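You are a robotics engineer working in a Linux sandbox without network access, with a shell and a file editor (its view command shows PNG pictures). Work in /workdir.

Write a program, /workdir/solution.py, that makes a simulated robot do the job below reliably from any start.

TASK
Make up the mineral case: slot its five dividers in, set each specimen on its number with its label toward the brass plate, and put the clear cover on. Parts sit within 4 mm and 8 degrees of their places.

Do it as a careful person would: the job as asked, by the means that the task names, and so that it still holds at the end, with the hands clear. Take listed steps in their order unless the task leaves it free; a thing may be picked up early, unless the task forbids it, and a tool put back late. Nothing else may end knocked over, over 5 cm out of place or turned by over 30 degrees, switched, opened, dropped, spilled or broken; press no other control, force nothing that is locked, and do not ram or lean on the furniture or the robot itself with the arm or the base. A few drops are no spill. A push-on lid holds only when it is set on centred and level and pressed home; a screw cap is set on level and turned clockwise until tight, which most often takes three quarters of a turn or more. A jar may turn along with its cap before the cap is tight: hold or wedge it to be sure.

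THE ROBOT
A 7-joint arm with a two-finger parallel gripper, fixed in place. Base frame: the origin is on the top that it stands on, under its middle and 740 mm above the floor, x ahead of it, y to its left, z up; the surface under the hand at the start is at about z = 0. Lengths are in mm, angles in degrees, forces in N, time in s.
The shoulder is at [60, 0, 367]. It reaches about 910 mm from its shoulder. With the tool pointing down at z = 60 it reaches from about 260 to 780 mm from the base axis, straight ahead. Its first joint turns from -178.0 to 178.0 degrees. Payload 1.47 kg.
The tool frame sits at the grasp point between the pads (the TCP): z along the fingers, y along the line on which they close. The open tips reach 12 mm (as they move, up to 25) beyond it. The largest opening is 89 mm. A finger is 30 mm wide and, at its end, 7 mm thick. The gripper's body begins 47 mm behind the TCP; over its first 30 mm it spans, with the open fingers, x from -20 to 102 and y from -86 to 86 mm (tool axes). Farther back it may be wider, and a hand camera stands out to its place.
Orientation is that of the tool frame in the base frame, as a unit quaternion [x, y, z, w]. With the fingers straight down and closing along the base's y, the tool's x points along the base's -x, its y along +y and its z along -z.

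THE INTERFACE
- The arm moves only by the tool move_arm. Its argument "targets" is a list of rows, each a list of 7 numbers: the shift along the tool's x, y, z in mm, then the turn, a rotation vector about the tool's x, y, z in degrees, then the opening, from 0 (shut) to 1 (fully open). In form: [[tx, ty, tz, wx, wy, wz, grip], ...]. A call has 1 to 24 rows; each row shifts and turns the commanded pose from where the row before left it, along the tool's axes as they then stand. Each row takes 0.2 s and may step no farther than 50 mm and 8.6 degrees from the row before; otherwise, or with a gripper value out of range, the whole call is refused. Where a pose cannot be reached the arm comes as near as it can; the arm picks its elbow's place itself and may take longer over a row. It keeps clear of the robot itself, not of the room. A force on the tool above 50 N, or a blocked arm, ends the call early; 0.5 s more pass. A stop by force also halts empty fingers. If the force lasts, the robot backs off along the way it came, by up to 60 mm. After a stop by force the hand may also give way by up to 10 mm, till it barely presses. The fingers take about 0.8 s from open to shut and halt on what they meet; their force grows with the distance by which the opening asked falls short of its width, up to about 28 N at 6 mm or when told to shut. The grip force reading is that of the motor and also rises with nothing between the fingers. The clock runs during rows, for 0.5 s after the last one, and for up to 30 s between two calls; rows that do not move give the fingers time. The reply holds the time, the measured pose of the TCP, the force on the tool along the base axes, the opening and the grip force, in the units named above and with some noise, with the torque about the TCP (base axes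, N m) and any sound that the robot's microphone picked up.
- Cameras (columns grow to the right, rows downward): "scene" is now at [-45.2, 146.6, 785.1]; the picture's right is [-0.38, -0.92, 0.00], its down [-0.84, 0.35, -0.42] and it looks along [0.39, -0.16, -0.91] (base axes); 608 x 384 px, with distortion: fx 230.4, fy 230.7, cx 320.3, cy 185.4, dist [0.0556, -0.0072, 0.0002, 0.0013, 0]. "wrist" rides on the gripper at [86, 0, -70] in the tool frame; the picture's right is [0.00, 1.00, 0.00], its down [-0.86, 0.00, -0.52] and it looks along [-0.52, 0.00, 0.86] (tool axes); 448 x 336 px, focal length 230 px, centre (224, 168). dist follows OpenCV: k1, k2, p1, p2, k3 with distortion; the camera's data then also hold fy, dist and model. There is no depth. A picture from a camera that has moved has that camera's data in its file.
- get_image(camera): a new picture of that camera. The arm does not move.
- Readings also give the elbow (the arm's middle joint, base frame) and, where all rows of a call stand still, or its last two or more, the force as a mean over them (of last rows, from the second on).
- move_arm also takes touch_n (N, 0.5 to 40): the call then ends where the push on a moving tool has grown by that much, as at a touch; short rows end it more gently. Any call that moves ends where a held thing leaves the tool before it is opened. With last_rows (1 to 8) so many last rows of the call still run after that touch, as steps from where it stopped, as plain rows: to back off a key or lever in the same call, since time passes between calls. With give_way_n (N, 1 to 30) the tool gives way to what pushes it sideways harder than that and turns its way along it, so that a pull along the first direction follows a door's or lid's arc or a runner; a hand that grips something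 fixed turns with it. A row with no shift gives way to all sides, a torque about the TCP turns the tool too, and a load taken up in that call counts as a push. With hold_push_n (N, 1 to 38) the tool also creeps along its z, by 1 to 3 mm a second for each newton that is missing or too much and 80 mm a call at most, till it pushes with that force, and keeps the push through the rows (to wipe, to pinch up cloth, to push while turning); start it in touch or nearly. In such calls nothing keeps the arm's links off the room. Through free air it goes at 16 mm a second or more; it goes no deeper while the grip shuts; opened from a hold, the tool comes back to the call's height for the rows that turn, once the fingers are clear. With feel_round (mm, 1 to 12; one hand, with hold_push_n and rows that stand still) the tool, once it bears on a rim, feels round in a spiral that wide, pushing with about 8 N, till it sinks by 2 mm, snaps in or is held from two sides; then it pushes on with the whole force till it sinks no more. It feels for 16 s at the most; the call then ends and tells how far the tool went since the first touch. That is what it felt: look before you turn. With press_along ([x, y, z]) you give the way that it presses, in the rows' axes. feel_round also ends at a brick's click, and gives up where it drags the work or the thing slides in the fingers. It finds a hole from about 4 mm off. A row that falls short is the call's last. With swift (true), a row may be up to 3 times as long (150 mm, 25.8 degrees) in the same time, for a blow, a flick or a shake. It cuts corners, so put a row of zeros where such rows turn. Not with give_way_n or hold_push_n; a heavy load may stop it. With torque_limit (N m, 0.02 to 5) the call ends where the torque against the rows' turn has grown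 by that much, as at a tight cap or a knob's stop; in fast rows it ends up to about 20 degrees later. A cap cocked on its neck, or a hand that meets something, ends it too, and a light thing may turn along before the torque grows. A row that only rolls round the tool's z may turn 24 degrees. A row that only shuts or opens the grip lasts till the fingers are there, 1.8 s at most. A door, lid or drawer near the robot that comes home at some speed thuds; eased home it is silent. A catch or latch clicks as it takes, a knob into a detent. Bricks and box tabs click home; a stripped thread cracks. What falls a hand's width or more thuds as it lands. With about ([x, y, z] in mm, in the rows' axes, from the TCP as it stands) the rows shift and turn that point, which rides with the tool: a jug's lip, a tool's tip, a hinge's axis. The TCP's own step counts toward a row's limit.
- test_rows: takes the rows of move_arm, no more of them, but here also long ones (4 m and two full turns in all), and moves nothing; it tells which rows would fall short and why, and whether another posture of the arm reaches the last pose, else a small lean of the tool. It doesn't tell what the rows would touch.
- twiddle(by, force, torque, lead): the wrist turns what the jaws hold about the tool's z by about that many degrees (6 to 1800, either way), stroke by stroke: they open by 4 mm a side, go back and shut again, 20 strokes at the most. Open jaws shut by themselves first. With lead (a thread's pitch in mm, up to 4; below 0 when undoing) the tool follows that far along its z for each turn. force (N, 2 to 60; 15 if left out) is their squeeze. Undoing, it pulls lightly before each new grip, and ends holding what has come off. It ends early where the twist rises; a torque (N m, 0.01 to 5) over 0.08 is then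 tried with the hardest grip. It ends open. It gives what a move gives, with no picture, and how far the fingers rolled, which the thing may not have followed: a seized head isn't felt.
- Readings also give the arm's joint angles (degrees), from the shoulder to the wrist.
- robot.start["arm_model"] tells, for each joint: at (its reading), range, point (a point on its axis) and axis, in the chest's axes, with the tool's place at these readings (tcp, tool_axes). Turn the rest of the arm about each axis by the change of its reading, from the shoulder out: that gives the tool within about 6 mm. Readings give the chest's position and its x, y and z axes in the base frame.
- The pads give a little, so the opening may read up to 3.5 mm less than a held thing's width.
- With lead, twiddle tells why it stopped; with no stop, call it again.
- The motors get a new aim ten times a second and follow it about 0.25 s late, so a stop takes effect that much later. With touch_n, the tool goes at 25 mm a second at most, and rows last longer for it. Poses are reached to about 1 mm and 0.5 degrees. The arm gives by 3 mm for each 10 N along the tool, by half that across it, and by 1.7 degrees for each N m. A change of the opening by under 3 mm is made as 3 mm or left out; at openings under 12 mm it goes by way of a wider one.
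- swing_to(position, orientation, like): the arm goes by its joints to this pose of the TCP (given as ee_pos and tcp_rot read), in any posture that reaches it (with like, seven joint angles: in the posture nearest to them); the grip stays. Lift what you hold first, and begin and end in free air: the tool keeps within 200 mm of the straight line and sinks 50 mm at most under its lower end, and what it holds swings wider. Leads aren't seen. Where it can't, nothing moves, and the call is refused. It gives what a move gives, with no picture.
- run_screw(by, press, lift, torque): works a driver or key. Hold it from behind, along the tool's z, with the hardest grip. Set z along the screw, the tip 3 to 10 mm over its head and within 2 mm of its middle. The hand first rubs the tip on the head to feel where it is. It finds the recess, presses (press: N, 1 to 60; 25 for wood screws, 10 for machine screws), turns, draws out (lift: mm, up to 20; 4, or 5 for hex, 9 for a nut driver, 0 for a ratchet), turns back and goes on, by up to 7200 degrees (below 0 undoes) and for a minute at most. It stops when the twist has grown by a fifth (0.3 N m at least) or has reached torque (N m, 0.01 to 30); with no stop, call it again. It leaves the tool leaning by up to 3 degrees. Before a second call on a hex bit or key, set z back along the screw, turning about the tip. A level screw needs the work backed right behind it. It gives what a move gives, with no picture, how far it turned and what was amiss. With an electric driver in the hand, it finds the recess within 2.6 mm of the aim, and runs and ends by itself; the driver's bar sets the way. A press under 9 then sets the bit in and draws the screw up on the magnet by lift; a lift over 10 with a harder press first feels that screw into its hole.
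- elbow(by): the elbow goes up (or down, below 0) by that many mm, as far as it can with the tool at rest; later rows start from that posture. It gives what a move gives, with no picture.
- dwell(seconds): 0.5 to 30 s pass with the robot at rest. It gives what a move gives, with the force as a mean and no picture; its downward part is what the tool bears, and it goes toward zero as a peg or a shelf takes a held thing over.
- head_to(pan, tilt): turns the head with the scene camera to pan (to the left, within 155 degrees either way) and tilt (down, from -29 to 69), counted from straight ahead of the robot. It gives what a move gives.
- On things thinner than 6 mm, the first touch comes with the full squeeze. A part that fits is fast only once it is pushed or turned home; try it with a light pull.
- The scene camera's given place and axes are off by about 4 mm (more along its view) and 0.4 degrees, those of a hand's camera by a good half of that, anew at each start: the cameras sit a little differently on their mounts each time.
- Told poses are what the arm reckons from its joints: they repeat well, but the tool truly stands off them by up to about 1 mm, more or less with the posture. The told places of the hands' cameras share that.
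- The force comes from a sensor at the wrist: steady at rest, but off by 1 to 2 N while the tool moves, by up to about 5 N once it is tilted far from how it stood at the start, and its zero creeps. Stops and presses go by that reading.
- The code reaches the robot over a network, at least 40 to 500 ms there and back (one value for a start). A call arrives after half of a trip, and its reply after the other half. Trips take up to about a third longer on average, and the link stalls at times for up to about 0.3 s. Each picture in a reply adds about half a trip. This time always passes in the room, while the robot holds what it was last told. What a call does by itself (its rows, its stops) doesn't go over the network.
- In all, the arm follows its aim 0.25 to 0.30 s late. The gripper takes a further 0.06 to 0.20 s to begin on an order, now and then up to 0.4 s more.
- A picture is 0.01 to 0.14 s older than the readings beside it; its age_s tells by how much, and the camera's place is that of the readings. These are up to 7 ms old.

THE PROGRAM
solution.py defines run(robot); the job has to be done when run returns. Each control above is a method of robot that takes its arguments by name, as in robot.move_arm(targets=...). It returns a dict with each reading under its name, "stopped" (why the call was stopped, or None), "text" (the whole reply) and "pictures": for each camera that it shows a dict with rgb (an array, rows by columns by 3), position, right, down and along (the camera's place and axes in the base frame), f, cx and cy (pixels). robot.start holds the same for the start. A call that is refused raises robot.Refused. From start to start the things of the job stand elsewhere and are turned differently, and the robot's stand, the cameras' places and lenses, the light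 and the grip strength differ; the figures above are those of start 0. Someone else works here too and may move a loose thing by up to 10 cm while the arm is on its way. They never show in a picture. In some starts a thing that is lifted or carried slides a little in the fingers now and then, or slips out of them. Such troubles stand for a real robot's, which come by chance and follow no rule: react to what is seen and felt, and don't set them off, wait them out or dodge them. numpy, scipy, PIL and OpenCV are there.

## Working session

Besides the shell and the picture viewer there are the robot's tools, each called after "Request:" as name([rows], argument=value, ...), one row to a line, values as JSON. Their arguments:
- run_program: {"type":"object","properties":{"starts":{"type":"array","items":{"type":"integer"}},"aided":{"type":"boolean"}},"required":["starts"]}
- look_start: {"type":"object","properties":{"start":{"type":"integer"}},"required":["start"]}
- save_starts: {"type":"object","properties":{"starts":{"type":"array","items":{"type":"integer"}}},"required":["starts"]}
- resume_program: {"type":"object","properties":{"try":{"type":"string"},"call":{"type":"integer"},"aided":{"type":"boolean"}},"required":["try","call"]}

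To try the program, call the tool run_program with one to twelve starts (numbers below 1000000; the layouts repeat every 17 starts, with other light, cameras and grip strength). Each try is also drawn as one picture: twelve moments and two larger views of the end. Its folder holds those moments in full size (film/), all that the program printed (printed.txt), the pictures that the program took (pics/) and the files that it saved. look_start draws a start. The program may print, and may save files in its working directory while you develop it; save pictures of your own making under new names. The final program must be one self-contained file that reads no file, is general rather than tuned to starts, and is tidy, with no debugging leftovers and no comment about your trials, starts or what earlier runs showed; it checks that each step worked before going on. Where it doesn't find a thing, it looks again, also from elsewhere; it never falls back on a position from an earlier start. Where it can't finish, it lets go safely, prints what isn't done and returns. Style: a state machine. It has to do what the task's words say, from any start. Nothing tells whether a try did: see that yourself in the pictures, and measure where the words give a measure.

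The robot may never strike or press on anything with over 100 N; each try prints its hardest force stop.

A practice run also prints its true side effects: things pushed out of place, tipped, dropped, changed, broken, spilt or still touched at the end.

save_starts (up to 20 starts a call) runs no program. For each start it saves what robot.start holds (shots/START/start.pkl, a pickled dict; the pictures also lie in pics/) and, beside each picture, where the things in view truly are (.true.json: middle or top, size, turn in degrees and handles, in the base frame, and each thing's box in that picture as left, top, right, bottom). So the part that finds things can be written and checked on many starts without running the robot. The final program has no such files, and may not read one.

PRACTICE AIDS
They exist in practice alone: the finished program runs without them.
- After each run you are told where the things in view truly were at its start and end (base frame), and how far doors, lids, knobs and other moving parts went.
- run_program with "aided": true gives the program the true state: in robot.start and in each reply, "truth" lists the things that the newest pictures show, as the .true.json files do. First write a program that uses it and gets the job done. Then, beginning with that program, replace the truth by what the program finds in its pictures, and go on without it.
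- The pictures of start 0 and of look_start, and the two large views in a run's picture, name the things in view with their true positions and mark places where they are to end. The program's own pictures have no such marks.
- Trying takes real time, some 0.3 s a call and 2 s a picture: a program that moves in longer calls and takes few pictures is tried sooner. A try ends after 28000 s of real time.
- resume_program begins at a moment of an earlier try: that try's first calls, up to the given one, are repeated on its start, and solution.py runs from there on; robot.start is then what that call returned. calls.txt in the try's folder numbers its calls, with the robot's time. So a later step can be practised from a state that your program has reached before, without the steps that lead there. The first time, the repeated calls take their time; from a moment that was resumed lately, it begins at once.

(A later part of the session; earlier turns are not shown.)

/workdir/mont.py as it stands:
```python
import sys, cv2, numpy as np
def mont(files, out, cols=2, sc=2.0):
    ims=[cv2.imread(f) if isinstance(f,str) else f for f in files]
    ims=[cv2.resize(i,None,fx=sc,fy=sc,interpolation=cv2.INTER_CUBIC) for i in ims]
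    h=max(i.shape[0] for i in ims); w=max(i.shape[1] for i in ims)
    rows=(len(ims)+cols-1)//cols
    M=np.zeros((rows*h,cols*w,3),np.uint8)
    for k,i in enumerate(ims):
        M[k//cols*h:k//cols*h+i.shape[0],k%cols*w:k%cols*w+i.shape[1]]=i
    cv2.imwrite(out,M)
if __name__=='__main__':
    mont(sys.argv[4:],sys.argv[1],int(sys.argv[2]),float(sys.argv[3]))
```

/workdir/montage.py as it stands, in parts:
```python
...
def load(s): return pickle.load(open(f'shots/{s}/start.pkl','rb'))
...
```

View /workdir/view/a.png

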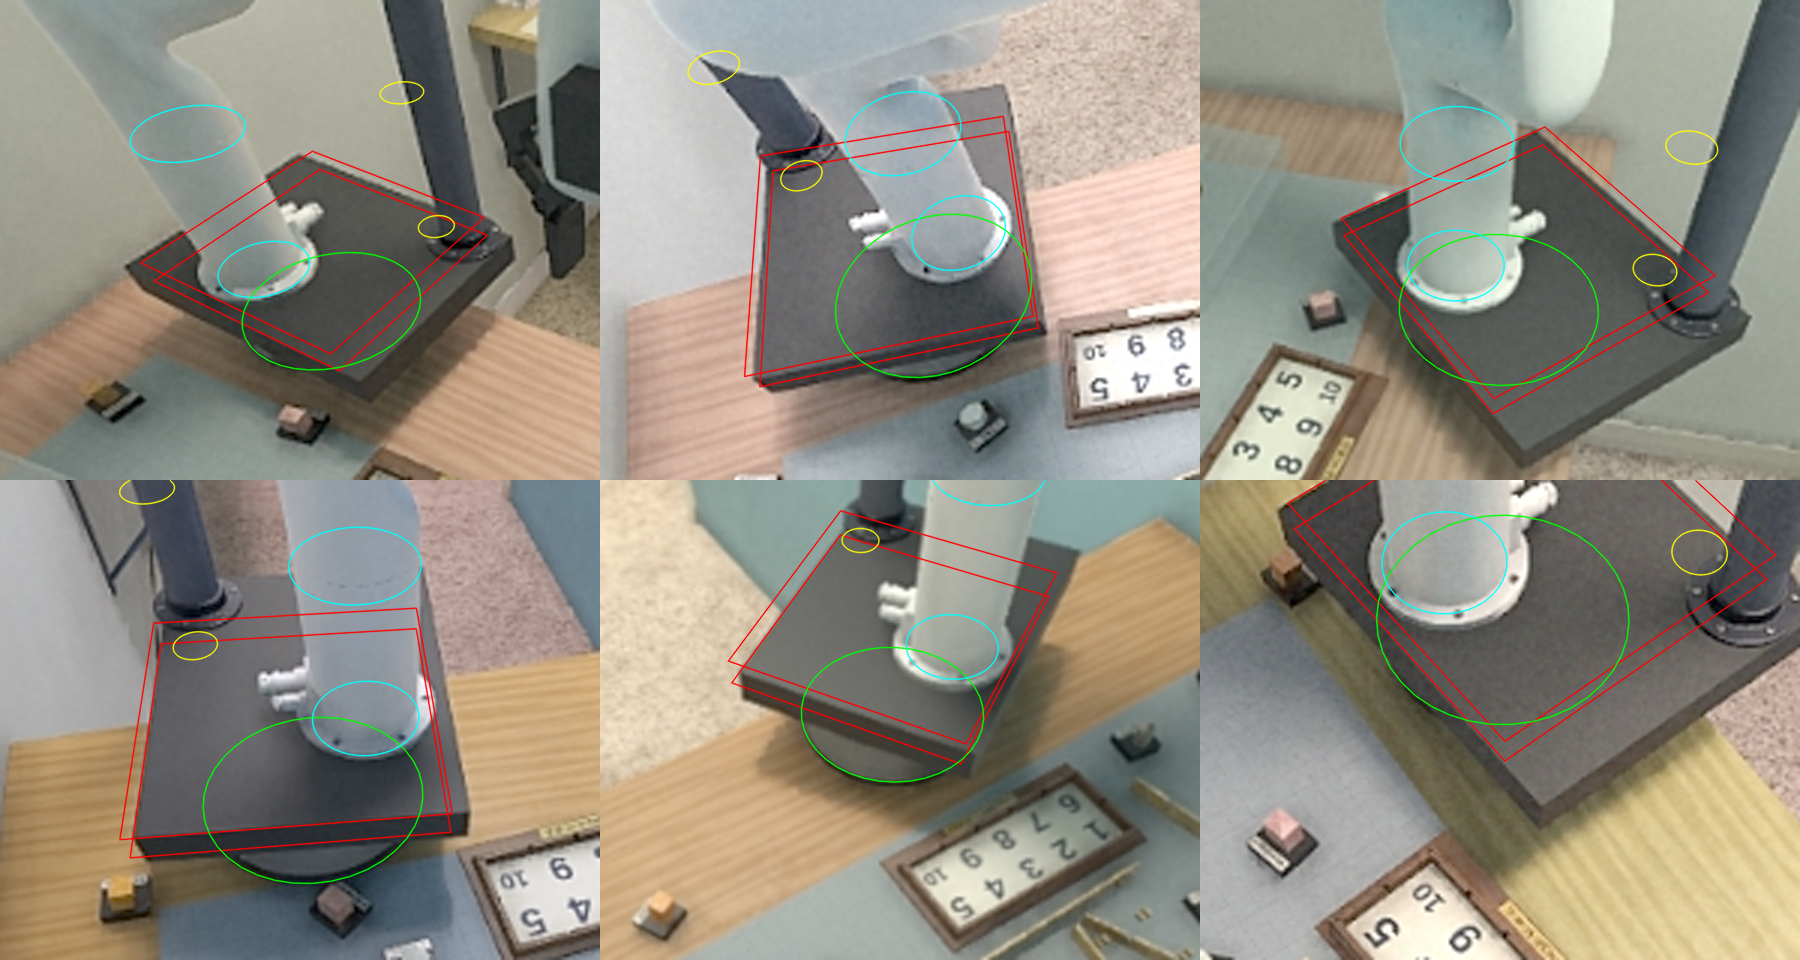

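```bash
cd /workdir; cat > src/a_geometry.py <<'E'
import cv2
import numpy as np
from scipy import ndimage
from scipy.optimize import least_squares, linear_sum_assignment
from scipy.spatial.transform import Rotation

# ---------------------------------------------------------------- geometry


def rot(axis, angle):
    """Rotation matrices about a coordinate axis (0, 1, 2) for angles of any shape."""
    a = np.radians(np.asarray(angle, float))
    i, j = (axis + 1) % 3, (axis + 2) % 3
    m = np.zeros(a.shape + (3, 3))
    m[..., axis, axis] = 1
    m[..., i, i] = m[..., j, j] = np.cos(a)
    m[..., j, i] = np.sin(a)
    m[..., i, j] = -np.sin(a)
    return m


def pose(R=np.eye(3), p=(0, 0, 0)):
    T = np.eye(4)
    T[:3, :3], T[:3, 3] = R, p
    return T


def upright(x, y, z, yaw=0.0):
    return pose(rot(2, yaw), (x, y, z))


def inv(T):
    return pose(T[:3, :3].T, -T[:3, :3].T @ T[:3, 3])


def apply(T, points):
    return np.asarray(points, float) @ T[:3, :3].T + T[:3, 3]


def shifted(T, offset):
    """The pose moved along the base axes."""
    return pose(T[:3, :3], T[:3, 3] + offset)


def raised(T, height):
    return shifted(T, (0, 0, height))


def from_vector(v):
    """The pose for a shift and a rotation vector."""
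    return pose(cv2.Rodrigues(np.radians(np.asarray(v[3:6], float)))[0], v[:3])


def turn_of(T):
    return Rotation.from_matrix(T[:3, :3]).as_rotvec(degrees=True)


def between(A, B, share):
    """The pose at this share of the straight way from A to B."""
    step = inv(A) @ B
    return A @ from_vector(share * np.r_[step[:3, 3], turn_of(step)])


def yaw_of(T):
    return np.degrees(np.arctan2(T[1, 0] - T[0, 1], T[0, 0] + T[1, 1]))


def tilt_of(T):
    return np.degrees(np.arccos(np.clip(T[2, 2], -1, 1)))


def apart(A, B):
    """Level distance between two poses."""
    return np.linalg.norm(A[:2, 3] - B[:2, 3])


def wrap(angle, period=360):
    return (np.asarray(angle) + period / 2) % period - period / 2


def unit(v):
    return v / np.linalg.norm(v, axis=-1, keepdims=True)


def tool_down(yaw, lean=0.0):
    """Fingers down, closing along the turned y; a lean tips them towards the camera's side."""
    return rot(2, yaw) @ np.diag([-1.0, 1, -1]) @ rot(1, lean)


# ---------------------------------------------------------------- the arm

SHOULDER = np.array([60.0, 0, 367])
JOINT_AXES = (2, 1, 2, 1, 2, 1, 2)
LINKS = np.array([[0, 0, 0], [0, 0, 293], [52.5, 0, 0], [-77.5, 0, 342.5], [0, 0, 0], [-76, 0, 97], [0, 0, 149.8]])
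LIMITS = np.array([[-175, 175], [-116, 118], [-175, 175], [-3, 181], [-175, 175], [-95, 178], [-175, 175]], float)
FLANGE_TO_TOOL = np.diag([-1.0, -1, 1])
FULL_OPENING = 89.0
CAMERA_IN_TOOL = pose(np.array([[0, -0.8565, -0.5162], [1, 0, 0], [0, -0.5162, 0.8565]]), (86, 0, -70))


def link_frames(q):
    """Axes and origins of the seven joints and of the tool, for rows of joint angles."""
    q = np.atleast_2d(q)
    R, p = np.tile(np.eye(3), (len(q), 1, 1)), np.tile(SHOULDER, (len(q), 1))
    axes, origins = [], []
    for k in range(7):
        R = R @ rot(JOINT_AXES[k], q[:, k])
        axes.append(R)
        origins.append(p)
        p = p + R @ LINKS[k]
    return np.stack(axes + [R @ FLANGE_TO_TOOL], 1), np.stack(origins + [p], 1)


def tool_pose(q):
    R, p = link_frames(q)
    return pose(R[0, 7], p[0, 7])


def postures(T, step=3.0):
    """All postures that reach a tool pose, sampled over the last joint's angle."""
    q7 = np.arange(-171, 171.1, step)
    R6 = T[:3, :3] @ FLANGE_TO_TOOL @ rot(2, -q7)
    reach = T[:3, 3] - R6 @ (LINKS[5] + LINKS[6]) - SHOULDER
    upper, fore = LINKS[1] + LINKS[2], LINKS[3]
    bend = ((reach ** 2).sum(1) - upper @ upper - fore @ fore) / (2 * np.linalg.norm(upper) * np.linalg.norm(fore))
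    q4 = np.degrees(np.arccos(np.clip(bend, -1, 1)) + np.arctan2(upper[0], upper[2]) - np.arctan2(fore[0], fore[2]))
    reach4 = rot(1, -q4) @ upper + fore
    reach6 = np.einsum('nji,nj->ni', R6, reach)
    sin5 = -reach6[:, 1] / reach4[:, 0]
    ok = (np.abs(bend) < 1) & (np.abs(sin5) < 1)
    q7, R6, q4, reach4, reach6, sin5 = (v[ok] for v in (q7, R6, q4, reach4, reach6, sin5))
    found = []
    for q5 in (np.degrees(np.arcsin(sin5)), wrap(180 - np.degrees(np.arcsin(sin5)))):
        q6 = wrap(np.degrees(np.arctan2(reach4[:, 0] * np.cos(np.radians(q5)), reach4[:, 2])
                             - np.arctan2(reach6[:, 0], reach6[:, 2])))
        R3 = R6 @ rot(1, -q6) @ rot(2, -q5) @ rot(1, -q4)
        q1 = np.degrees(np.arctan2(R3[:, 1, 2], R3[:, 0, 2]))
        q2 = np.degrees(np.arccos(np.clip(R3[:, 2, 2], -1, 1)))
        q3 = np.degrees(np.arctan2(R3[:, 2, 1], -R3[:, 2, 0]))
        found.append(np.stack([q1, q2, q3, q4, q5, q6, q7], 1))
        found.append(np.stack([wrap(q1 + 180), -q2, wrap(q3 + 180), q4, q5, q6, q7], 1))
    q = np.concatenate(found)
    return q[((q > LIMITS[:, 0] + 3) & (q < LIMITS[:, 1] - 3)).all(1)]


def follow(q, T):
    """The postures nearest to the rows of q that reach T, and which of them do."""
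    q = np.array(np.atleast_2d(q), float)
    for _ in range(12):
        R, p = link_frames(q)
        turn = Rotation.from_matrix(T[:3, :3] @ R[:, 7].transpose(0, 2, 1)).as_rotvec()
        error = np.hstack([(T[:3, 3] - p[:, 7]) / 300, turn])
        size = np.linalg.norm(error, axis=1, keepdims=True)
        if size.max() < 2e-4:
            break
        axes = np.stack([R[:, k, :, JOINT_AXES[k]] for k in range(7)], 1)
        J = np.concatenate([np.cross(axes, p[:, 7:] - p[:, :7]) / 300, axes], 2)
        error *= np.minimum(1, 0.25 / (size + 1e-9))
        q += np.degrees(J @ np.linalg.solve(J.transpose(0, 2, 1) @ J + 1e-3 * np.eye(6), error[..., None]))[..., 0]
    return q, size[:, 0] < 2e-3


def strain(q):
    """How awkward postures are: near a joint's end, stretched out, or with the elbow off to a side."""
    room = np.minimum(q - LIMITS[:, 0], LIMITS[:, 1] - q)
    cost = (np.maximum(0, 14 - room) ** 2).sum(1) / 40 + np.maximum(0, 55 - q[:, 3]) ** 2 / 150
    return cost + (q[:, 2] / 60) ** 2 + (q[:, 4] / 70) ** 2 + np.maximum(0, -q[:, 1] - 25) / 10


def tip_reach(gap):
    """How far the fingertips stand beyond the TCP at an opening."""
    return float(np.interp(gap, (0, 18, 30, 45, 67, 89), (24.2, 25, 24.8, 23.4, 19.2, 12)))


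def hand_spheres(gap):
    """The hand as rows of x, y, z, radius in the tool frame."""
    half, tip = gap / 2, tip_reach(gap)
    finger = [(x, half + 3.5, tip - back, 3.5) for x in (-11.5, -4, 4, 11.5) for back in (3.5, 10)]
    finger += [(x, half + 7, tip - back, 7) for x in (-8, 8) for back in (19, 31, 43)]
    finger += [(0, half + 9, tip - 54, 14), (0, min(half + 40, 72), tip - 68, 12), (0, 26, -74, 30), (0, 20, -110, 36)]
    finger = np.array(finger, float)
    rest = [(0, 0, -155, 40), (-38, 0, -106, 24), (97, 0, -84, 24), (60, 0, -110, 14)]
    return np.vstack([finger, finger * (1, -1, 1, 1), rest])


# Rows of link, x, y, z, radius; those from ARM_NEAR_HAND on can meet the robot's own column.
ARM_SPHERES = np.array([
    (1, 0, 0, 130, 58), (1, 0, 0, 220, 58), (3, 0, 35, 0, 60), (3, 0, -35, 0, 60), (3, -65, 0, 80, 58),
    (3, -77, 0, 165, 52), (4, 0, 35, -90, 46), (4, 0, -35, -90, 46), (5, 0, 40, 0, 45), (5, 0, -40, 0, 45),
    (5, 0, 0, 0, 45), (5, -76, 0, 0, 46), (5, -76, 0, 50, 44)], float)
ARM_NEAR_HAND = 5
E
cat > src/b_room.py <<'E'


# ---------------------------------------------------------------- keeping clear of things

OWN_MARGIN = 17.0       # what the arm keeps from the robot's own stand
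ROOM_MARGIN = 12.0      # ... and from the walls and the leaflet
WALL_SIDE, WALL_BACK, BENCH_FRONT = 600.0, 378.0, -420.0    # from the middle of the mat
LEAFLET_FOOT, LEAFLET_WIDTH, LEAFLET_SLOPE, LEAFLET_LENGTH = 178.0, 400.0, 55.0, 305.0


class Box:
    def __init__(self, T, low, high):
        low, high = np.asarray(low, float), np.asarray(high, float)
        self.T, self.half = T @ pose(p=(low + high) / 2), (high - low) / 2

    def distance(self, points):
        d = np.abs((points - self.T[:3, 3]) @ self.T[:3, :3]) - self.half
        return np.linalg.norm(np.maximum(d, 0), axis=-1) + np.minimum(d.max(-1), 0)

    def hides(self, eye, points):
        """Which points lie behind the box as seen from the eye."""
        back = inv(self.T)
        start = apply(back, eye)
        ray = apply(back, points) - start
        ray = np.where(np.abs(ray) < 1e-6, 1e-6, ray)
        a, b = (-self.half - start) / ray, (self.half - start) / ray
        enter, leave = np.minimum(a, b).max(-1), np.maximum(a, b).min(-1)
        return (enter < leave) & (enter < 1) & (leave > 0)


PLATE = Box(np.eye(4), (-135, -135, 70), (135, 195, 100))
COLUMN = Box(np.eye(4), (10, -55, 100), (110, 55, 420))


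def post_distance(points, x, y, top, radius):
    above = np.maximum(points[..., 2] - top, 0)
    return np.sqrt((points[..., 0] - x) ** 2 + (points[..., 1] - y) ** 2 + above ** 2) - radius


def stand_distance(points):
    return np.minimum(PLATE.distance(points), post_distance(points, SHOULDER[0], 0, SHOULDER[2], 50))


def pole_distance(points):
    return post_distance(points, -100, 160, 850, 32)


class Room:
    """The bench with its walls and leaflet, and the loose things on it as boxes by name."""

    def __init__(self, bench):
        self.bench = bench
        self.things = {}

    @property
    def table(self):
        return self.bench[2, 3]

    @property
    def leaflet(self):
        foot = self.bench @ pose(rot(0, LEAFLET_SLOPE), (0, LEAFLET_FOOT, 0))
        return Box(foot, (-LEAFLET_WIDTH / 2, 0, -200), (LEAFLET_WIDTH / 2, LEAFLET_LENGTH, 0))

    def fixed_distance(self, points):
        local = apply(inv(self.bench), points)
        walls = np.minimum(WALL_SIDE - np.abs(local[..., 0]), WALL_BACK - local[..., 1])
        return np.minimum(walls, self.leaflet.distance(points))

    def things_distance(self, points, ignore=()):
        nearest = np.full(points.shape[:-1], 200.0)
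        low = points[..., 2] < self.table + 170
        close = points[low]
        if len(close):
            best = np.full(len(close), 200.0)
            centre, spread = (close.max(0) + close.min(0)) / 2, np.linalg.norm(np.ptp(close, axis=0)) / 2
            for name, box in self.things.items():
                if name not in ignore and box.distance(centre) < spread + 70:
                    best = np.minimum(best, box.distance(close))
            nearest[low] = best
        return nearest

    def hand_clearance(self, R, p, gap, margin, ignore=(), load=None):
        """Room to spare around the hand and its load at tool poses; margin is asked from loose things."""
        spheres = hand_spheres(gap)
        points = np.einsum('nij,mj->nmi', R, spheres[:, :3]) + p[:, None]
        spare = np.minimum(np.minimum(stand_distance(points), pole_distance(points)) - OWN_MARGIN,
                           self.fixed_distance(points) - ROOM_MARGIN)
        loose = np.minimum(self.things_distance(points, ignore), points[..., 2] - self.table)
        spare = (np.minimum(spare, loose - margin) - spheres[:, 3]).min(1)
        if load is not None:
            points = np.einsum('nij,mj->nmi', R, load) + p[:, None]
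            loose = np.minimum(self.things_distance(points, ignore), points[..., 2] - self.table)
            hard = np.minimum(stand_distance(points), self.fixed_distance(points))
            spare = np.minimum(spare, np.minimum(loose - margin, hard - min(margin, 3)).min(1))
        return spare

    def clearance_at(self, T, gap, margin, ignore=(), load=None):
        return self.hand_clearance(T[None, :3, :3], T[None, :3, 3], gap, margin, ignore, load)[0]

    def arm_clearance(self, q):
        R, p = link_frames(q)
        link = ARM_SPHERES[:, 0].astype(int)
        points = np.einsum('nmij,mj->nmi', R[:, link], ARM_SPHERES[:, 1:4]) + p[:, link]
        spare = np.minimum(self.fixed_distance(points) - ROOM_MARGIN, points[..., 2] - self.table - 80)
        spare = np.minimum(spare, pole_distance(points) - OWN_MARGIN)
        near = points[:, ARM_NEAR_HAND:]
        spare[:, ARM_NEAR_HAND:] = np.minimum(spare[:, ARM_NEAR_HAND:], stand_distance(near) - OWN_MARGIN)
        return (spare - ARM_SPHERES[:, 4]).min(1)

    def hidden(self, eye, points):
        return PLATE.hides(eye, points) | COLUMN.hides(eye, points) | self.leaflet.hides(eye, points)

    def posture(self, poses, near=None):
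        """The easiest posture for the first pose from which the others are reached too: (cost, angles) or None."""
        q = postures(poses[0])
        if not len(q):
            return None
        cost = strain(q) + (0 if near is None else np.abs(q - near).sum(1) / 250)
        best = np.argsort(cost)[:90]
        q, cost = q[best], cost[best]
        spare = self.arm_clearance(q)
        q, cost, spare = q[spare > 0], cost[spare > 0], spare[spare > 0]
        if not len(q):
            return None
        now = q
        for T in poses[1:]:
            now, reached = follow(now, T)
            reached &= ((now > LIMITS[:, 0] + 2) & (now < LIMITS[:, 1] - 2)).all(1)
            spare = np.minimum(spare, np.where(reached, self.arm_clearance(now), -1))
            cost = np.maximum(cost, strain(now))
        cost = np.where(spare > 0, cost + np.maximum(0, 20 - spare) / 8, np.inf)
        best = np.argmin(cost)
        return (cost[best], q[best]) if np.isfinite(cost[best]) else None

    def leg_is_clear(self, a, b, gap, load):
        """Whether a straight way in the joints is free, keeps a load upright and sinks no lower than its ends."""
        q = np.linspace(a, b, int(np.abs(b - a).max() / 2.0) + 3)
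        R, p = link_frames(q)
        R, p = R[:, 7], p[:, 7]
        if load is not None:
            up = R[:, 2] @ R[[0, -1], 2].T
            if up.max(1).min() < np.cos(np.radians(12)):
                return False
        spare = np.minimum(self.arm_clearance(q), self.hand_clearance(R, p, gap, 12, load=load))
        travel = np.r_[0, np.cumsum(np.linalg.norm(np.diff(p, axis=0), axis=1))]
        excuse = np.minimum(min(spare[0], 0) - 1 + travel / 8, min(spare[-1], 0) - 1 + (travel[-1] - travel) / 8)
        return bool((spare >= np.minimum(excuse, 0)).all())

    def route(self, start, goal, gap, load=None):
        """Postures to pass on the way from start to goal, the goal included; None if no way is found."""
        if self.leg_is_clear(start, goal, gap, load):
            return [goal]
        A, B = tool_pose(start), tool_pose(goal)

        def lifted(q, T, height, outward):
            away = np.r_[unit(T[:2, 3] - SHOULDER[:2]), 0]
            q, reached = follow(q, shifted(T, (0, 0, height) + outward * away))
            return q[0] if reached[0] and ((q > LIMITS[:, 0] + 2) & (q < LIMITS[:, 1] - 2)).all() else None

        def ease(T, amount):
            return float(np.clip(420 - np.linalg.norm(T[:2, 3] - SHOULDER[:2]), -amount, amount))

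        middle = (start + goal) / 2
        for height, amount in ((25, 0), (50, 0), (30, 70), (90, 60), (60, 160), (160, 120), (250, 220)):
            via = lifted(middle, tool_pose(middle), height, ease(tool_pose(middle), amount))
            first, last = lifted(start, A, height, ease(A, amount)), lifted(goal, B, height, ease(B, amount))
            for stops in ([via], [first], [last], [first, last], [first, via, last]):
                if all(q is not None for q in stops):
                    way = [start] + stops + [goal]
                    if all(self.leg_is_clear(a, b, gap, load) for a, b in zip(way, way[1:])):
                        return way[1:]
        return None
E
cat > src/c_see.py <<'E'


# ---------------------------------------------------------------- pictures

# What the fingers hide in the hand camera's picture: boxes of x, y (from the pad's face) and z (from the tip).
FINGER_BOXES = (((-16, -1, -14), (16, 8, 1)), ((-16, -1, -50), (16, 15, -11)), ((-18, -9, -75), (18, 24, -45)),
                ((-12, 0, -85), (12, 55, -55)))


def corners(low, high):
    return np.array([(x, y, z) for x in (low[0], high[0]) for y in (low[1], high[1]) for z in (low[2], high[2])], float)


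class Picture:
    """A camera's picture with its pose; gap is the opening of the fingers in a hand camera's picture."""

    def __init__(self, data, mount=np.eye(4), gap=None):
        self.data, self.gap = data, gap
        right, along = unit(np.asarray(data['right'], float)), unit(np.asarray(data['along'], float))
        axes = Rotation.from_matrix(np.stack([right, data['down'], along], 1)).as_matrix()
        self.told = pose(axes, data['position'])
        self.camera = self.told @ mount
        self.log = np.log(np.asarray(data['rgb'], np.float32) + 6)
        self.light = np.log(np.asarray(data['rgb'], np.float32).mean(2) + 6)
        self.free = np.ones(self.light.shape, np.uint8)
        if gap is not None:
            for side in (1, -1):
                for low, high in FINGER_BOXES:
                    box = (corners(low, high) + (0, gap / 2, tip_reach(gap))) * (1, side, 1)
                    outline = self.pixels(apply(inv(CAMERA_IN_TOOL @ mount), box))
                    cv2.fillConvexPoly(self.free, cv2.convexHull(np.int32(np.round(outline))), 0)
            self.free = cv2.erode(self.free, np.ones((5, 5), np.uint8))

    @property
    def eye(self):
        return self.camera[:3, 3]

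    def pixels(self, local):
        """Pixel coordinates of points in the camera's own axes."""
        data = self.data
        depth = np.maximum(local[..., 2], 1.0)
        x, y = local[..., 0] / depth, local[..., 1] / depth
        if 'dist' in data:
            k1, k2, p1, p2, k3 = data['dist']
            r2 = np.minimum(x * x + y * y, 4)
            gain = 1 + r2 * (k1 + r2 * (k2 + r2 * k3))
            x, y = x * gain + 2 * p1 * x * y + p2 * (r2 + 2 * x * x), y * gain + p1 * (r2 + 2 * y * y) + 2 * p2 * x * y
        return np.stack([data['cx'] + data['f'] * x, data['cy'] + data.get('fy', data['f']) * y], -1) - 0.5

    def project(self, points):
        return self.pixels(apply(inv(self.camera), points))

    def sample(self, image, uv, border=cv2.BORDER_REPLICATE):
        flat = np.clip(uv.reshape(-1, uv.shape[-2], 2), -1e4, 1e4).astype(np.float32)
        out = cv2.remap(image, flat[..., 0], flat[..., 1], cv2.INTER_LINEAR, borderMode=border)
        return out.reshape(uv.shape[:-1] + image.shape[2:])

    def shows(self, uv):
        return self.sample(self.free, uv, cv2.BORDER_CONSTANT) > 0

    def flatten(self, grid, room=None):
        """The logarithms of the colours at a grid of points, and which of the points are in view."""
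        uv = self.project(grid)
        seen = self.shows(uv)
        if room is not None:
            seen &= ~room.hidden(self.eye, grid)
        return self.sample(self.log, uv), seen


def plane_grid(T, width, height, step):
    """Points in a pose's xy plane: columns run along its x, rows along its y."""
    x = (np.arange(int(width / step) | 1) - (int(width / step) | 1) // 2) * step
    y = (np.arange(int(height / step) | 1) - (int(height / step) | 1) // 2) * step
    return apply(T, np.stack(np.meshgrid(x, y, [0.0]), -1)[:, :, 0])


def rectangle(x0, y0, x1, y1):
    """Sides of a rectangle, each with the inside to its left."""
    return [((x0, y0), (x1, y0)), ((x1, y0), (x1, y1)), ((x1, y1), (x0, y1)), ((x0, y1), (x0, y0))]


def slopes(channel, seen, blur, strong):
    """The direction in which a channel rises, of length near 1 at clear edges, as an image of x and y."""
    smooth = cv2.GaussianBlur(channel, (0, 0), blur)
    g = np.stack([cv2.Sobel(smooth, cv2.CV_32F, 1, 0), cv2.Sobel(smooth, cv2.CV_32F, 0, 1)], -1) / 8
    inner = cv2.erode(seen.astype(np.uint8), np.ones((5, 5), np.uint8))
    return g / np.sqrt((g ** 2).sum(-1, keepdims=True) + strong ** 2) * inner[..., None], inner


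def outline_scores(slope, sides, yaw, step):
    """At every place, how well the channel rises to the left of these sides, turned by yaw (1 at best)."""
    turn = rot(2, yaw)[:2, :2]
    half = int(np.abs(np.reshape(sides, (-1, 2)) @ turn.T).max() / step) + 2
    kernel, count = np.zeros((2 * half + 1, 2 * half + 1, 2), np.float32), 0
    for a, b in np.array(sides, float):
        n = int(np.linalg.norm(b - a) / step) + 1
        points = np.rint((a + (b - a) * (np.arange(n)[:, None] + 0.5) / n) @ turn.T / step).astype(int) + half
        np.add.at(kernel, (points[:, 1], points[:, 0]), turn @ unit(np.array([a[1] - b[1], b[0] - a[0]])))
        count += n
    return sum(cv2.filter2D(slope[..., k], -1, kernel[..., k] / count, borderType=cv2.BORDER_CONSTANT) for k in (0, 1))


def find_bench(pictures):
    """The bench's frame from the outline of its mat, which is bluer than the wood around it: (score, pose)."""
    step = 8.0
    grid = plane_grid(upright(300, 0, -4), 1700, 2100, step)
    total, count = 0, 0
    for picture in pictures:
        colour, seen = picture.flatten(grid)
        seen &= ~PLATE.hides(picture.eye, grid)
        slope, inner = slopes(colour[..., 2] - colour[..., 0], seen, 1.0, 0.04)
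        total, count = total + slope, count + inner
    slope = (total / np.maximum(count, 1)[..., None]).astype(np.float32)
    sides = rectangle(-450, -170, 450, 170)
    sides[2:3] = [((450, 170), (210, 170)), ((-210, 170), (-450, 170))]

    def best_at(yaw):
        robot = -grid @ rot(2, yaw)
        allowed = (np.abs(robot[..., 0]) < WALL_SIDE - 80) & (robot[..., 1] < -150) & (robot[..., 1] > BENCH_FRONT - 80)
        score = np.where(allowed, outline_scores(slope, sides, yaw, step), -1)
        at = np.unravel_index(np.argmax(score), score.shape)
        return score[at], yaw, at

    _, yaw, _ = max(map(best_at, np.arange(-180, 180, 2.5)))
    score, yaw, at = max(map(best_at, yaw + np.arange(-2, 2.1, 0.5)))
    return score, upright(*grid[at], yaw)
E
cat > build.py <<'E'
import glob,sys
def lib(extra=()):
    return ''.join(open(f).read() for f in sorted(glob.glob('/workdir/src/[a-z]_*.py')))
if __name__=='__main__':
    src=lib()
    for f in sys.argv[1:]: src+='\n\n'+open(f).read()
    open('/workdir/solution.py','w').write(src)
E
cat > L.py <<'E'
import build, pickle, json, glob, sys, time
exec(compile(build.lib(),'lib','exec'))
from mont import mont
np.set_printoptions(precision=2,suppress=True,linewidth=200)
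def show(colour): return np.clip(np.exp(colour)-6,0,255).astype(np.uint8)[::-1,:,::-1].copy()
def truth(s):
    T={}
    for c in ('scene','wrist'):
        for t in json.load(open(f'/workdir/shots/{s}/pics/000_{c}.true.json'))['things']: T[(t['name'],tuple(t['centre']))]=t
    return list(T.values())
E
cat > t1.py <<'E'
from L import *
for s in sorted(int(d.split('/')[1]) for d in glob.glob('shots/*')):
    d=pickle.load(open(f'shots/{s}/start.pkl','rb'))
    t=time.time()
    sc,B=find_bench([Picture(d['pictures']['scene']),Picture(d['pictures']['wrist'],gap=89)])
    tr=truth(s); c=[t for t in tr if t['name']=='mineral case'][0]
    lf=[apply(inv(B),t['centre']) for t in tr if 'leaflet' in t['name']]
    print(s,s%17,'%.2f'%sc,B[:2,3],yaw_of(B).round(1),'case',c['centre'],c['yaw'],c['size'][0],lf,[t['name'] for t in tr if t['tilt']],'hand',apply(inv(B),d['ee_pos']).round())
E
python3 t1.py
```

```text
0 0 0.41 [300.   8.] -93.0 case [224.0, 26.0, 9.0] -93.0 273.0 [] [] hand [-299. -120.  275.]
1 1 0.92 [ 332. -216.] -88.5 case [257.0, -208.0, 2.0] -89.0 273.0 [] [] hand [-25. 169. 293.]
2 2 0.68 [324. 336.] -86.0 case [210.0, 355.0, 8.0] -86.0 273.0 [] [] hand [-195. -188.  342.]
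3 3 0.77 [380. 112.] -104.5 case [267.0, 138.0, 3.0] -101.0 272.0 [] [] hand [-241. -201.  266.]
4 4 0.86 [ 300. -280.] -172.0 case [274.0, -149.0, 1.0] 176.0 273.0 [] [] hand [-218. -265.  244.]
5 5 0.78 [396. -96.] -59.5 case [321.0, -166.0, 8.0] -45.0 271.0 [] [] hand [-301.  185.  273.]
6 6 0.89 [316.  88.] -89.5 case [238.0, 83.0, 5.0] -89.0 273.0 [] [] hand [-170.  -56.  307.]
7 7 0.65 [420. -40.] -135.0 case [312.0, 36.0, 5.0] -145.0 273.0 [array([ 40.31, 262.34, 123.  ])] [] hand [-37. 113. 238.]
8 8 0.89 [ 324. -240.] -173.0 case [284.0, -132.0, 0.0] -169.0 273.0 [] [] hand [ 16.  60. 336.]
9 9 0.89 [ 364. -344.] 173.0 case [370.0, -215.0, 6.0] 167.0 273.0 [] [] hand [-120. -323.  239.]
10 10 0.70 [428. -48.] -130.5 case [334.0, 63.0, 4.0] -138.0 269.0 [] [] hand [-263. -181.  325.]
11 11 0.81 [252. 296.] -81.0 case [168.0, 282.0, 6.0] -83.0 273.0 [] [] hand [-50. -95. 243.]
12 12 0.84 [308. 272.] -83.0 case [197.0, 220.0, 9.0] -82.0 273.0 [] [] hand [-205.  -72.  317.]
13 13 0.81 [412. -96.] -58.5 case [297.0, -159.0, 3.0] -53.0 273.0 [] [] hand [ 12.  66. 342.]
14 14 0.94 [ 268. -200.] -121.0 case [211.0, -139.0, 8.0] -122.0 273.0 [] [] hand [-219.   91.  322.]
15 15 0.78 [444.  -8.] -132.0 case [377.0, 165.0, 2.0] 161.0 273.0 [] [] hand [ 56.  63. 272.]
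16 16 0.64 [356. 280.] -94.0 case [236.0, 275.0, 1.0] -88.0 273.0 [] [] hand [189. 112. 293.]
```

Request:
save_starts(starts=[17,18,19,20,21,22,23,24,25,26,27,28,29,30,31,32,33,170,1700,1701])

```text
shots/17: start.pkl, pics/000_scene.true.json, pics/000_wrist.true.json
shots/18: start.pkl, pics/000_scene.true.json, pics/000_wrist.true.json
shots/19: start.pkl, pics/000_scene.true.json, pics/000_wrist.true.json
shots/20: start.pkl, pics/000_scene.true.json, pics/000_wrist.true.json
shots/21: start.pkl, pics/000_scene.true.json, pics/000_wrist.true.json
shots/22: start.pkl, pics/000_scene.true.json, pics/000_wrist.true.json
shots/23: start.pkl, pics/000_scene.true.json, pics/000_wrist.true.json
shots/24: start.pkl, pics/000_scene.true.json, pics/000_wrist.true.json
shots/25: start.pkl, pics/000_scene.true.json, pics/000_wrist.true.json
shots/26: start.pkl, pics/000_scene.true.json, pics/000_wrist.true.json
shots/27: start.pkl, pics/000_scene.true.json, pics/000_wrist.true.json
shots/28: start.pkl, pics/000_scene.true.json, pics/000_wrist.true.json
shots/29: start.pkl, pics/000_scene.true.json, pics/000_wrist.true.json
shots/30: start.pkl, pics/000_scene.true.json, pics/000_wrist.true.json
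shots/31: start.pkl, pics/000_scene.true.json, pics/000_wrist.true.json
shots/32: start.pkl, pics/000_scene.true.json, pics/000_wrist.true.json
shots/33: start.pkl, pics/000_scene.true.json, pics/000_wrist.true.json
shots/170: start.pkl, pics/000_scene.true.json, pics/000_wrist.true.json
shots/1700: start.pkl, pics/000_scene.true.json, pics/000_wrist.true.json
shots/1701: start.pkl, pics/000_scene.true.json, pics/000_wrist.true.json
```

```bash
cd /workdir; python3 t1.py | tail -20
```

```text
17 0 0.56 [324.   8.] -90.0 case [224.0, 26.0, 9.0] -93.0 273.0 [] [] hand [-321.  -61.  342.]
18 1 0.90 [ 340. -216.] -88.5 case [257.0, -208.0, 2.0] -89.0 273.0 [] [] hand [-177.  126.  306.]
19 2 0.80 [316. 328.] -87.5 case [211.0, 354.0, 8.0] -86.0 273.0 [] [] hand [226.  16. 259.]
20 3 0.85 [372. 112.] -104.5 case [267.0, 138.0, 3.0] -101.0 272.0 [] [] hand [-29.  69. 306.]
21 4 0.70 [ 292. -272.] -173.0 case [274.0, -149.0, 1.0] 176.0 273.0 [] [] hand [216. 157. 300.]
22 5 0.70 [396. -88.] -59.5 case [321.0, -166.0, 8.0] -45.0 271.0 [] [] hand [ 37.  44. 339.]
23 6 0.94 [324.  72.] -89.0 case [238.0, 83.0, 5.0] -89.0 273.0 [] [] hand [-58.  39. 323.]
24 7 0.73 [420. -56.] -134.5 case [312.0, 36.0, 5.0] -145.0 273.0 [] [] hand [ -6.  44. 287.]
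25 8 0.68 [ 324. -264.] -168.0 case [284.0, -132.0, 0.0] -169.0 273.0 [array([ 50.58, 242.79, 123.  ])] [] hand [ 16.  87. 233.]
26 9 0.92 [ 372. -344.] 173.5 case [370.0, -215.0, 6.0] 167.0 273.0 [] [] hand [ -55. -310.  277.]
27 10 0.69 [428. -40.] -130.5 case [334.0, 63.0, 4.0] -138.0 269.0 [] [] hand [-127. -156.  274.]
28 11 0.60 [252. 288.] -81.5 case [168.0, 282.0, 6.0] -83.0 273.0 [] [] hand [ 44. 184. 270.]
29 12 0.81 [308. 264.] -83.0 case [197.0, 220.0, 9.0] -82.0 273.0 [] [] hand [174. 194. 246.]
30 13 0.75 [404. -96.] -58.5 case [297.0, -159.0, 3.0] -53.0 273.0 [] [] hand [-396.  180.  318.]
31 14 0.89 [ 260. -208.] -120.5 case [211.0, -139.0, 8.0] -122.0 273.0 [] [] hand [-295.   62.  331.]
32 15 0.74 [444.   0.] -133.0 case [377.0, 165.0, 2.0] 161.0 273.0 [] [] hand [ -64. -372.  284.]
33 16 0.73 [356. 272.] -94.0 case [236.0, 275.0, 1.0] -88.0 273.0 [] [] hand [ 10. 116. 280.]
170 0 0.51 [316.   0.] -90.0 case [224.0, 27.0, 9.0] -93.0 273.0 [array([-35., 262., 133.])] [] hand [-135.  115.  268.]
1700 0 0.65 [316.   0.] -90.5 case [224.0, 26.0, 9.0] -93.0 273.0 [] [] hand [ 84. 156. 257.]
1701 1 0.77 [ 332. -216.] -87.5 case [257.0, -207.0, 2.0] -89.0 273.0 [] [] hand [-286.  209.  244.]
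```

```bash
cd /workdir; cat > src/m_arm.py <<'E'


# ---------------------------------------------------------------- moving the arm


class Setback(Exception):
    """A step did not work out; the state machine looks again and retries."""


class Arm:
    """The robot's arm with its latest readings."""

    def __init__(self, robot):
        self.robot = robot
        self.mount = np.eye(4)
        self.grip = 1.0
        self.read(robot.start)

    def read(self, reply):
        self.T = pose(Rotation.from_quat(reply['tcp_rot']).as_matrix(), reply['ee_pos'])
        self.q = np.array(reply['joint angles'], float)
        self.gap = float(reply['finger_gap'])
        self.force = np.array(reply['wrist_force'], float)
        self.torque = np.array(reply['wrist_torque'], float)
        self.stopped = reply['stopped']

    def picture(self):
        return Picture(self.robot.get_image(camera='wrist')['pictures']['wrist'], self.mount, self.gap)

    def swing(self, q):
        T = tool_pose(q)
        try:
            self.read(self.robot.swing_to(position=T[:3, 3].tolist(), like=q.tolist(),
                                          orientation=Rotation.from_matrix(T[:3, :3]).as_quat().tolist()))
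        except self.robot.Refused as refusal:
            raise Setback(f'swing refused: {refusal}') from None
        if self.stopped:
            raise Setback(f'swing stopped: {self.stopped}')

    def rows(self, T, step=40.0, turn=7.0):
        """Rows that lead straight from the present pose to T."""
        move = inv(self.T) @ T
        spin = turn_of(move)
        count = int(np.ceil(max(np.linalg.norm(move[:3, 3]) / step, np.linalg.norm(spin) / turn, 1e-3)))
        back = Rotation.from_rotvec(-np.outer(np.arange(count) / count, spin), degrees=True)
        return [[*shift, *(spin / count).tolist(), self.grip] for shift in back.apply(move[:3, 3] / count).tolist()]

    def line(self, T, step=40.0, turn=7.0, **options):
        """Goes straight to T; returns why it stopped early, or None."""
        rows = self.rows(T, step, turn)
        for first in range(0, len(rows), 24):
            self.read(self.robot.move_arm(targets=rows[first:first + 24], **options))
            if self.stopped:
                break
        return self.stopped

    def open_to(self, gap):
        self.grip = float(np.clip(gap / FULL_OPENING, 0, 1))
        self.read(self.robot.move_arm(targets=[[0, 0, 0, 0, 0, 0, self.grip]]))

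    def travel(self, room, goal, load=None):
        way = room.route(self.q, goal, self.gap, load)
        if way is None:
            raise Setback('no free way')
        for q in way:
            self.swing(q)


def viewpoints(room, target, distance, gap, leans=(31, 15, 0), yaws=range(0, 360, 20), near=None):
    """Postures from which the hand camera sees a point from about this distance, easiest first: (cost, angles)."""
    sight = apply(pose(CAMERA_IN_TOOL[:3, :3]), unit(np.array([0, -0.1, 1])))
    found = []
    for rank, lean in enumerate(leans):
        for yaw in yaws:
            R = tool_down(yaw, lean)
            eye = target - distance * R @ sight
            T = pose(R, eye - R @ CAMERA_IN_TOOL[:3, 3])
            around = target + 28 * np.array([(1, 0, 0), (-1, 0, 0), (0, 1, 0), (0, -1, 0)])
            if room.clearance_at(T, gap, 14) > 0 and not room.hidden(eye, around).any():
                best = room.posture([T], near)
                if best is not None:
                    found.append((best[0] + 0.6 * rank, best[1]))
    return sorted(found, key=lambda view: view[0])
E
cat > collect.py <<'E'
import pickle, time
def run(robot):
    f=open('log.txt','w'); np.set_printoptions(precision=1,suppress=True,linewidth=200)
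    def log(*a): print(*a,file=f,flush=True)
    arm=Arm(robot); pics=[]; known={}
    def learn(tr):
        for t in tr:
            key=t['name']
            if key=='short divider':
                key=next((k for k,v in known.items() if v['name']==key and np.linalg.norm(np.subtract(v['centre'],t['centre']))<10),key+str(len(known)))
            known[key]=t
    learn(robot.start['truth'])
    P=robot.start['pictures']
    sc,B=find_bench([Picture(P['scene']),Picture(P['wrist'],gap=89)])
    B[2,3]=known['mineral case']['foot_top_z'][0]
    room=Room(B)
    def shot(tag):
        g=robot.get_image(camera='wrist'); learn(g['truth']); pics.append(dict(tag=tag,pic=g['pictures']['wrist'],gap=arm.gap,T=arm.T,q=arm.q,truth=g['truth']))
    def view(tag,target,d,**kw):
        t=time.time(); V=viewpoints(room,np.array(target,float),d,arm.gap,near=arm.q,**kw); t=time.time()-t
        for c,q in V[:4]:
            try: arm.travel(room,q)
            except Setback as e: log(tag,e,q); continue
            shot(tag); log(tag,len(V),'%.1f %.1fs'%(c,t),q); return True
        log(tag,'NONE',len(V))
    arm.line(raised(arm.T,max(0,320-arm.T[2,3])))
    for u in (-340,0,340):
        view('survey',apply(B,(u,-10,0)),470,leans=(31,20,42,10))
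    for k,t in known.items():
        if 'leaflet' not in k:
            s=np.array(t['size'])/2; room.things[k]=Box(upright(*t['centre'],t['yaw']),-s,s)
    rng=np.random.default_rng(int(abs(arm.T[0,3]*1000)))
    c=known['mineral case']
    for y in (0,90,180,270):
        view('case',np.array(c['centre']),215,leans=(25,10) if y%180==0 else (5,20),yaws=c['yaw']+y+np.array([0,-20,20]))
    for k,t in list(known.items()):
        if 'leaflet' in k or k=='mineral case': continue
        c=np.array(t['centre']); big='cover' in k or 'long' in k
        view(k,c,260 if big else 185,leans=(31,15,45,0))
        if 'short' in k and rng.random()<.5: continue
        view(k,c,210 if big else 150,leans=(0,15,-15),yaws=t['yaw']+rng.permutation(4)[:3]*90)
    pickle.dump(dict(pics=pics,known=known,B=B,start=P),open('pics.pkl','wb'))
E
python3 build.py collect.py
```

```text
(no output)
```

Request:
run_program(starts=[35], aided=true)

```text
start 35: the program ran to its end; ended at 111 s after 78 calls; force stops 0; side effects: none; picture: runs/009_start35/film.png
truly, at the start (base frame, mm): mineral case middle [257.0, -208.0, 2.0], turned -89.0 degrees; short divider middle [420.0, -83.0, 2.0], turned -15.0 degrees; short divider middle [432.0, -183.0, 2.0], turned 1.0 degrees; short divider middle [424.0, -261.0, 2.0], turned -2.0 degrees; short divider middle [435.0, -303.0, 2.0], turned 1.0 degrees; long divider middle [355.0, -215.0, 2.0], turned -89.0 degrees; talc specimen middle [168.0, -421.0, 11.0], turned -14.0 degrees; gypsum specimen middle [371.0, 131.0, 11.0], turned 92.0 degrees; calcite specimen middle [173.0, -570.0, 10.0], turned -110.0 degrees; fluorite specimen middle [341.0, 322.0, 10.0], turned 69.0 degrees; apatite specimen middle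 [200.0, 17.0, 11.0], turned 176.0 degrees; feldspar specimen middle [393.0, -376.0, 11.0], turned 83.0 degrees; quartz specimen middle [382.0, 25.0, 12.0], turned 62.0 degrees; topaz specimen middle [416.0, 238.0, 12.0], turned 140.0 degrees; corundum specimen middle [300.0, 1.0, 11.0], turned -78.0 degrees; diamond specimen middle [517.0, 71.0, 9.0], turned -5.0 degrees
truly, at the end (base frame, mm): mineral case middle [257.0, -208.0, 2.0], turned -89.0 degrees; short divider middle [420.0, -83.0, 2.0], turned -15.0 degrees; short divider middle [432.0, -183.0, 2.0], turned 1.0 degrees; short divider middle [424.0, -261.0, 2.0], turned -2.0 degrees; short divider middle [435.0, -303.0, 2.0], turned 1.0 degrees; long divider middle [355.0, -215.0, 2.0], turned -89.0 degrees; talc specimen middle [168.0, -421.0, 11.0], turned -14.0 degrees; gypsum specimen middle [371.0, 131.0, 11.0], turned 92.0 degrees; calcite specimen middle [173.0, -570.0, 10.0], turned -110.0 degrees; fluorite specimen middle [341.0, 322.0, 10.0], turned 69.0 degrees; apatite specimen middle [200.0, 17.0, 11.0], turned 176.0 degrees; feldspar specimen middle [393.0, -376.0, 11.0], turned 83.0 degrees; quartz specimen middle [382.0, 25.0, 12.0], turned 62.0 degrees; topaz specimen middle [416.0, 238.0, 12.0], turned 140.0 degrees; corundum specimen middle [300.0, 1.0, 11.0], turned -78.0 degrees; diamond specimen middle [517.0, 71.0, 9.0], turned -5.0 degrees
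```

```bash
cd /workdir; cat runs/*_start35/log.txt | cut -c1-110
```

```text
survey swing stopped: the arm was blocked; the commanded pose is now the measured one [ 44.8 -24.6  14.2 137.4
survey swing stopped: the arm was blocked; the commanded pose is now the measured one [ 15.    4.   25.3 107.4
survey 62 2.0 0.1s [ 11.3 -24.   22.1 131.7  -6.3  84.  132. ]
survey 72 0.5 0.1s [ -4.5 -17.8  -1.4 132.5 -28.8  80.5 123. ]
survey 49 0.8 0.1s [-40.8  26.5  -5.7  81.2 -29.2  76.6 102. ]
case 6 1.8 0.0s [ -62.6   13.     3.4  139.9   14.9   50.1 -162. ]
case 6 1.6 0.0s [-53.   -6.1   9.1 163.9  -8.6  24.5 123. ]
case 6 1.2 0.0s [-47.7  -9.3   5.  169.3 -28.1  17.9  93. ]
case 6 1.0 0.0s [-46.1  -9.1  -1.3 169.3  12.2  16.9 -60. ]
short divider1 69 1.1 0.1s [ -48.7   29.5   17.6  125.8   18.9   48.8 -147. ]
short divider1 9 0.7 0.0s [ -33.8   21.4   17.   143.8  -21.7   16.8 -162. ]
short divider2 67 0.7 0.1s [ -44.5   42.5   10.2   99.5    6.1   67.  -159. ]
short divider3 69 0.2 0.1s [ -55.5   45.2    9.9   94.7   10.2   67.3 -153. ]
short divider3 9 0.6 0.0s [ -37.8   27.7   -0.1  130.     0.1   22.3 -126. ]
short divider4 66 0.7 0.1s [ -61.4   45.4    9.8   95.    17.    63.  -144. ]
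short divider4 9 0.5 0.0s [ -40.7   32.    -0.2  121.8    0.2   26.2 -132. ]
long divider 71 0.5 0.1s [ -51.3   24.5    1.4  114.4   15.4   69.2 -159. ]
long divider 9 0.7 0.0s [ -38.9    5.7    3.2  151.3   -0.8   23.1 -126. ]
talc specimen 72 1.0 0.1s [ -98.4   36.1    7.5  109.6   21.7   57.8 -147. ]
talc specimen 9 0.9 0.0s [-79.9  22.1   1.5 137.9  -1.6  20.  -63. ]
gypsum specimen 67 1.1 0.1s [ -14.7   25.4   18.9  130.6   17.2   49.5 -150. ]
gypsum specimen 9 0.9 0.0s [ 18.2  11.6   0.9 156.9  -0.9  11.5 -72. ]
calcite specimen 60 1.0 0.1s [-77.2  32.1  -0.7 138.4   2.3 -21.5   0. ]
calcite specimen 9 0.5 0.0s [-74.6  39.7  -3.2 105.5   3.6  34.9  30. ]
fluorite specimen 16 1.3 0.1s [ 64.8  24.1  -6.7 166.2  11.2 -40.1   9. ]
fluorite specimen 1 2.3 0.0s [ 32.3  22.1  16.6 147.1  13.9  -2.4 144. ]
apatite specimen 27 1.9 0.1s [ 85.6  12.1 -57.6 159.2   4.2  44.7 162. ]
apatite specimen 2 3.4 0.0s [ 92.9  12.5 -77.  171.2  40.7  26.5 159. ]
feldspar specimen 67 1.7 0.1s [ -6.4  40.3 -27.6 110.7 -16.4  44.8 123. ]
feldspar specimen 9 0.5 0.0s [-40.2  33.7  -6.6 116.7   7.3  30.  135. ]
quartz specimen 70 0.7 0.1s [ 26.9  28.2 -11.  123.1  -8.2  58.  162. ]
quartz specimen 9 0.7 0.0s [ 12.   11.9  -3.6 156.    3.5  12.1 123. ]
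topaz specimen 57 1.0 0.1s [ 22.9  23.4   4.3 166.5  -8.2 -40.4  -6. ]
topaz specimen 9 0.8 0.0s [ 30.2  21.8   5.5 138.3  -6.   20.1  81. ]
corundum specimen 64 0.8 0.1s [ 37.8  18.4 -21.3 141.8  -7.3  49.8 162. ]
corundum specimen 9 2.2 0.0s [ 34.8   5.5 -25.5 167.9 -63.4  14.1 150. ]
diamond specimen 58 0.9 0.1s [ 39.4  31.7 -13.3 120.4 -33.6  43.7 135. ]
diamond specimen 9 1.0 0.0s [  8.8  24.4   0.6 134.3  -0.7  21.3  15. ]
```

```bash
cd /workdir; head -3 runs/009_start35/log.txt; head -8 runs/009_start35/calls.txt; cat > t1.py <<'E'
from L import *
D=pickle.load(open('runs/009_start35/pics.pkl','rb')); room=Room(D['B']); print(D['B'])
for l in open('runs/009_start35/log.txt').readlines()[:3]:
    q=np.array(l.split('[')[1].strip(']\n').split(),float); R,p=link_frames(q); print(apply(inv(D['B']),p[0,[3,4,6,7]]).round().tolist(),room.arm_clearance(q),room.clearance_at(tool_pose(q),89,10))
print(D['start']['scene']['position'],D['start']['wrist']['position'])
fs=sorted(glob.glob('runs/009_start35/film/*'))
mont(fs[:2]+[p['pic']['rgb'][...,::-1] for p in D['pics'][:3]],'view/a.png',3,1)
E
python3 t1.py
```

```text
survey swing stopped: the arm was blocked; the commanded pose is now the measured one [ 44.8 -24.6  14.2 137.4 -21.7  82.  123. ]
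survey swing stopped: the arm was blocked; the commanded pose is now the measured one [ 15.    4.   25.3 107.4 -11.7  98.4 162. ]
survey 62 2.0 0.1s [ 11.3 -24.   22.1 131.7  -6.3  84.  132. ]
1 2.1 s move_arm
2 3.4 s swing_to
3 5.5 s swing_to
4 8.1 s swing_to
5 9.0 s swing_to
6 10.4 s swing_to
7 10.5 s get_image
8 12.8 s swing_to
[[   0.    1.    0.  340.]
 [  -1.    0.    0. -216.]
 [   0.    0.    1.   -7.]
 [   0.    0.    0.    1.]]
[[-172.0, -343.0, 662.0], [-460.0, -153.0, 597.0], [-480.0, -91.0, 492.0], [-413.0, -52.0, 364.0]] [19.29] 66.16724802950694
[[-255.0, -220.0, 663.0], [-481.0, 44.0, 613.0], [-480.0, 70.0, 492.0], [-413.0, 32.0, 364.0]] [19.17] 66.13253720210537
[[-221.0, -357.0, 661.0], [-399.0, -57.0, 622.0], [-403.0, 1.0, 513.0], [-353.0, -8.0, 373.0]] [32.49] 140.48282079138107
[  50.7 -649.7  715.7] [ 429.7 -141.7  317.7]
```

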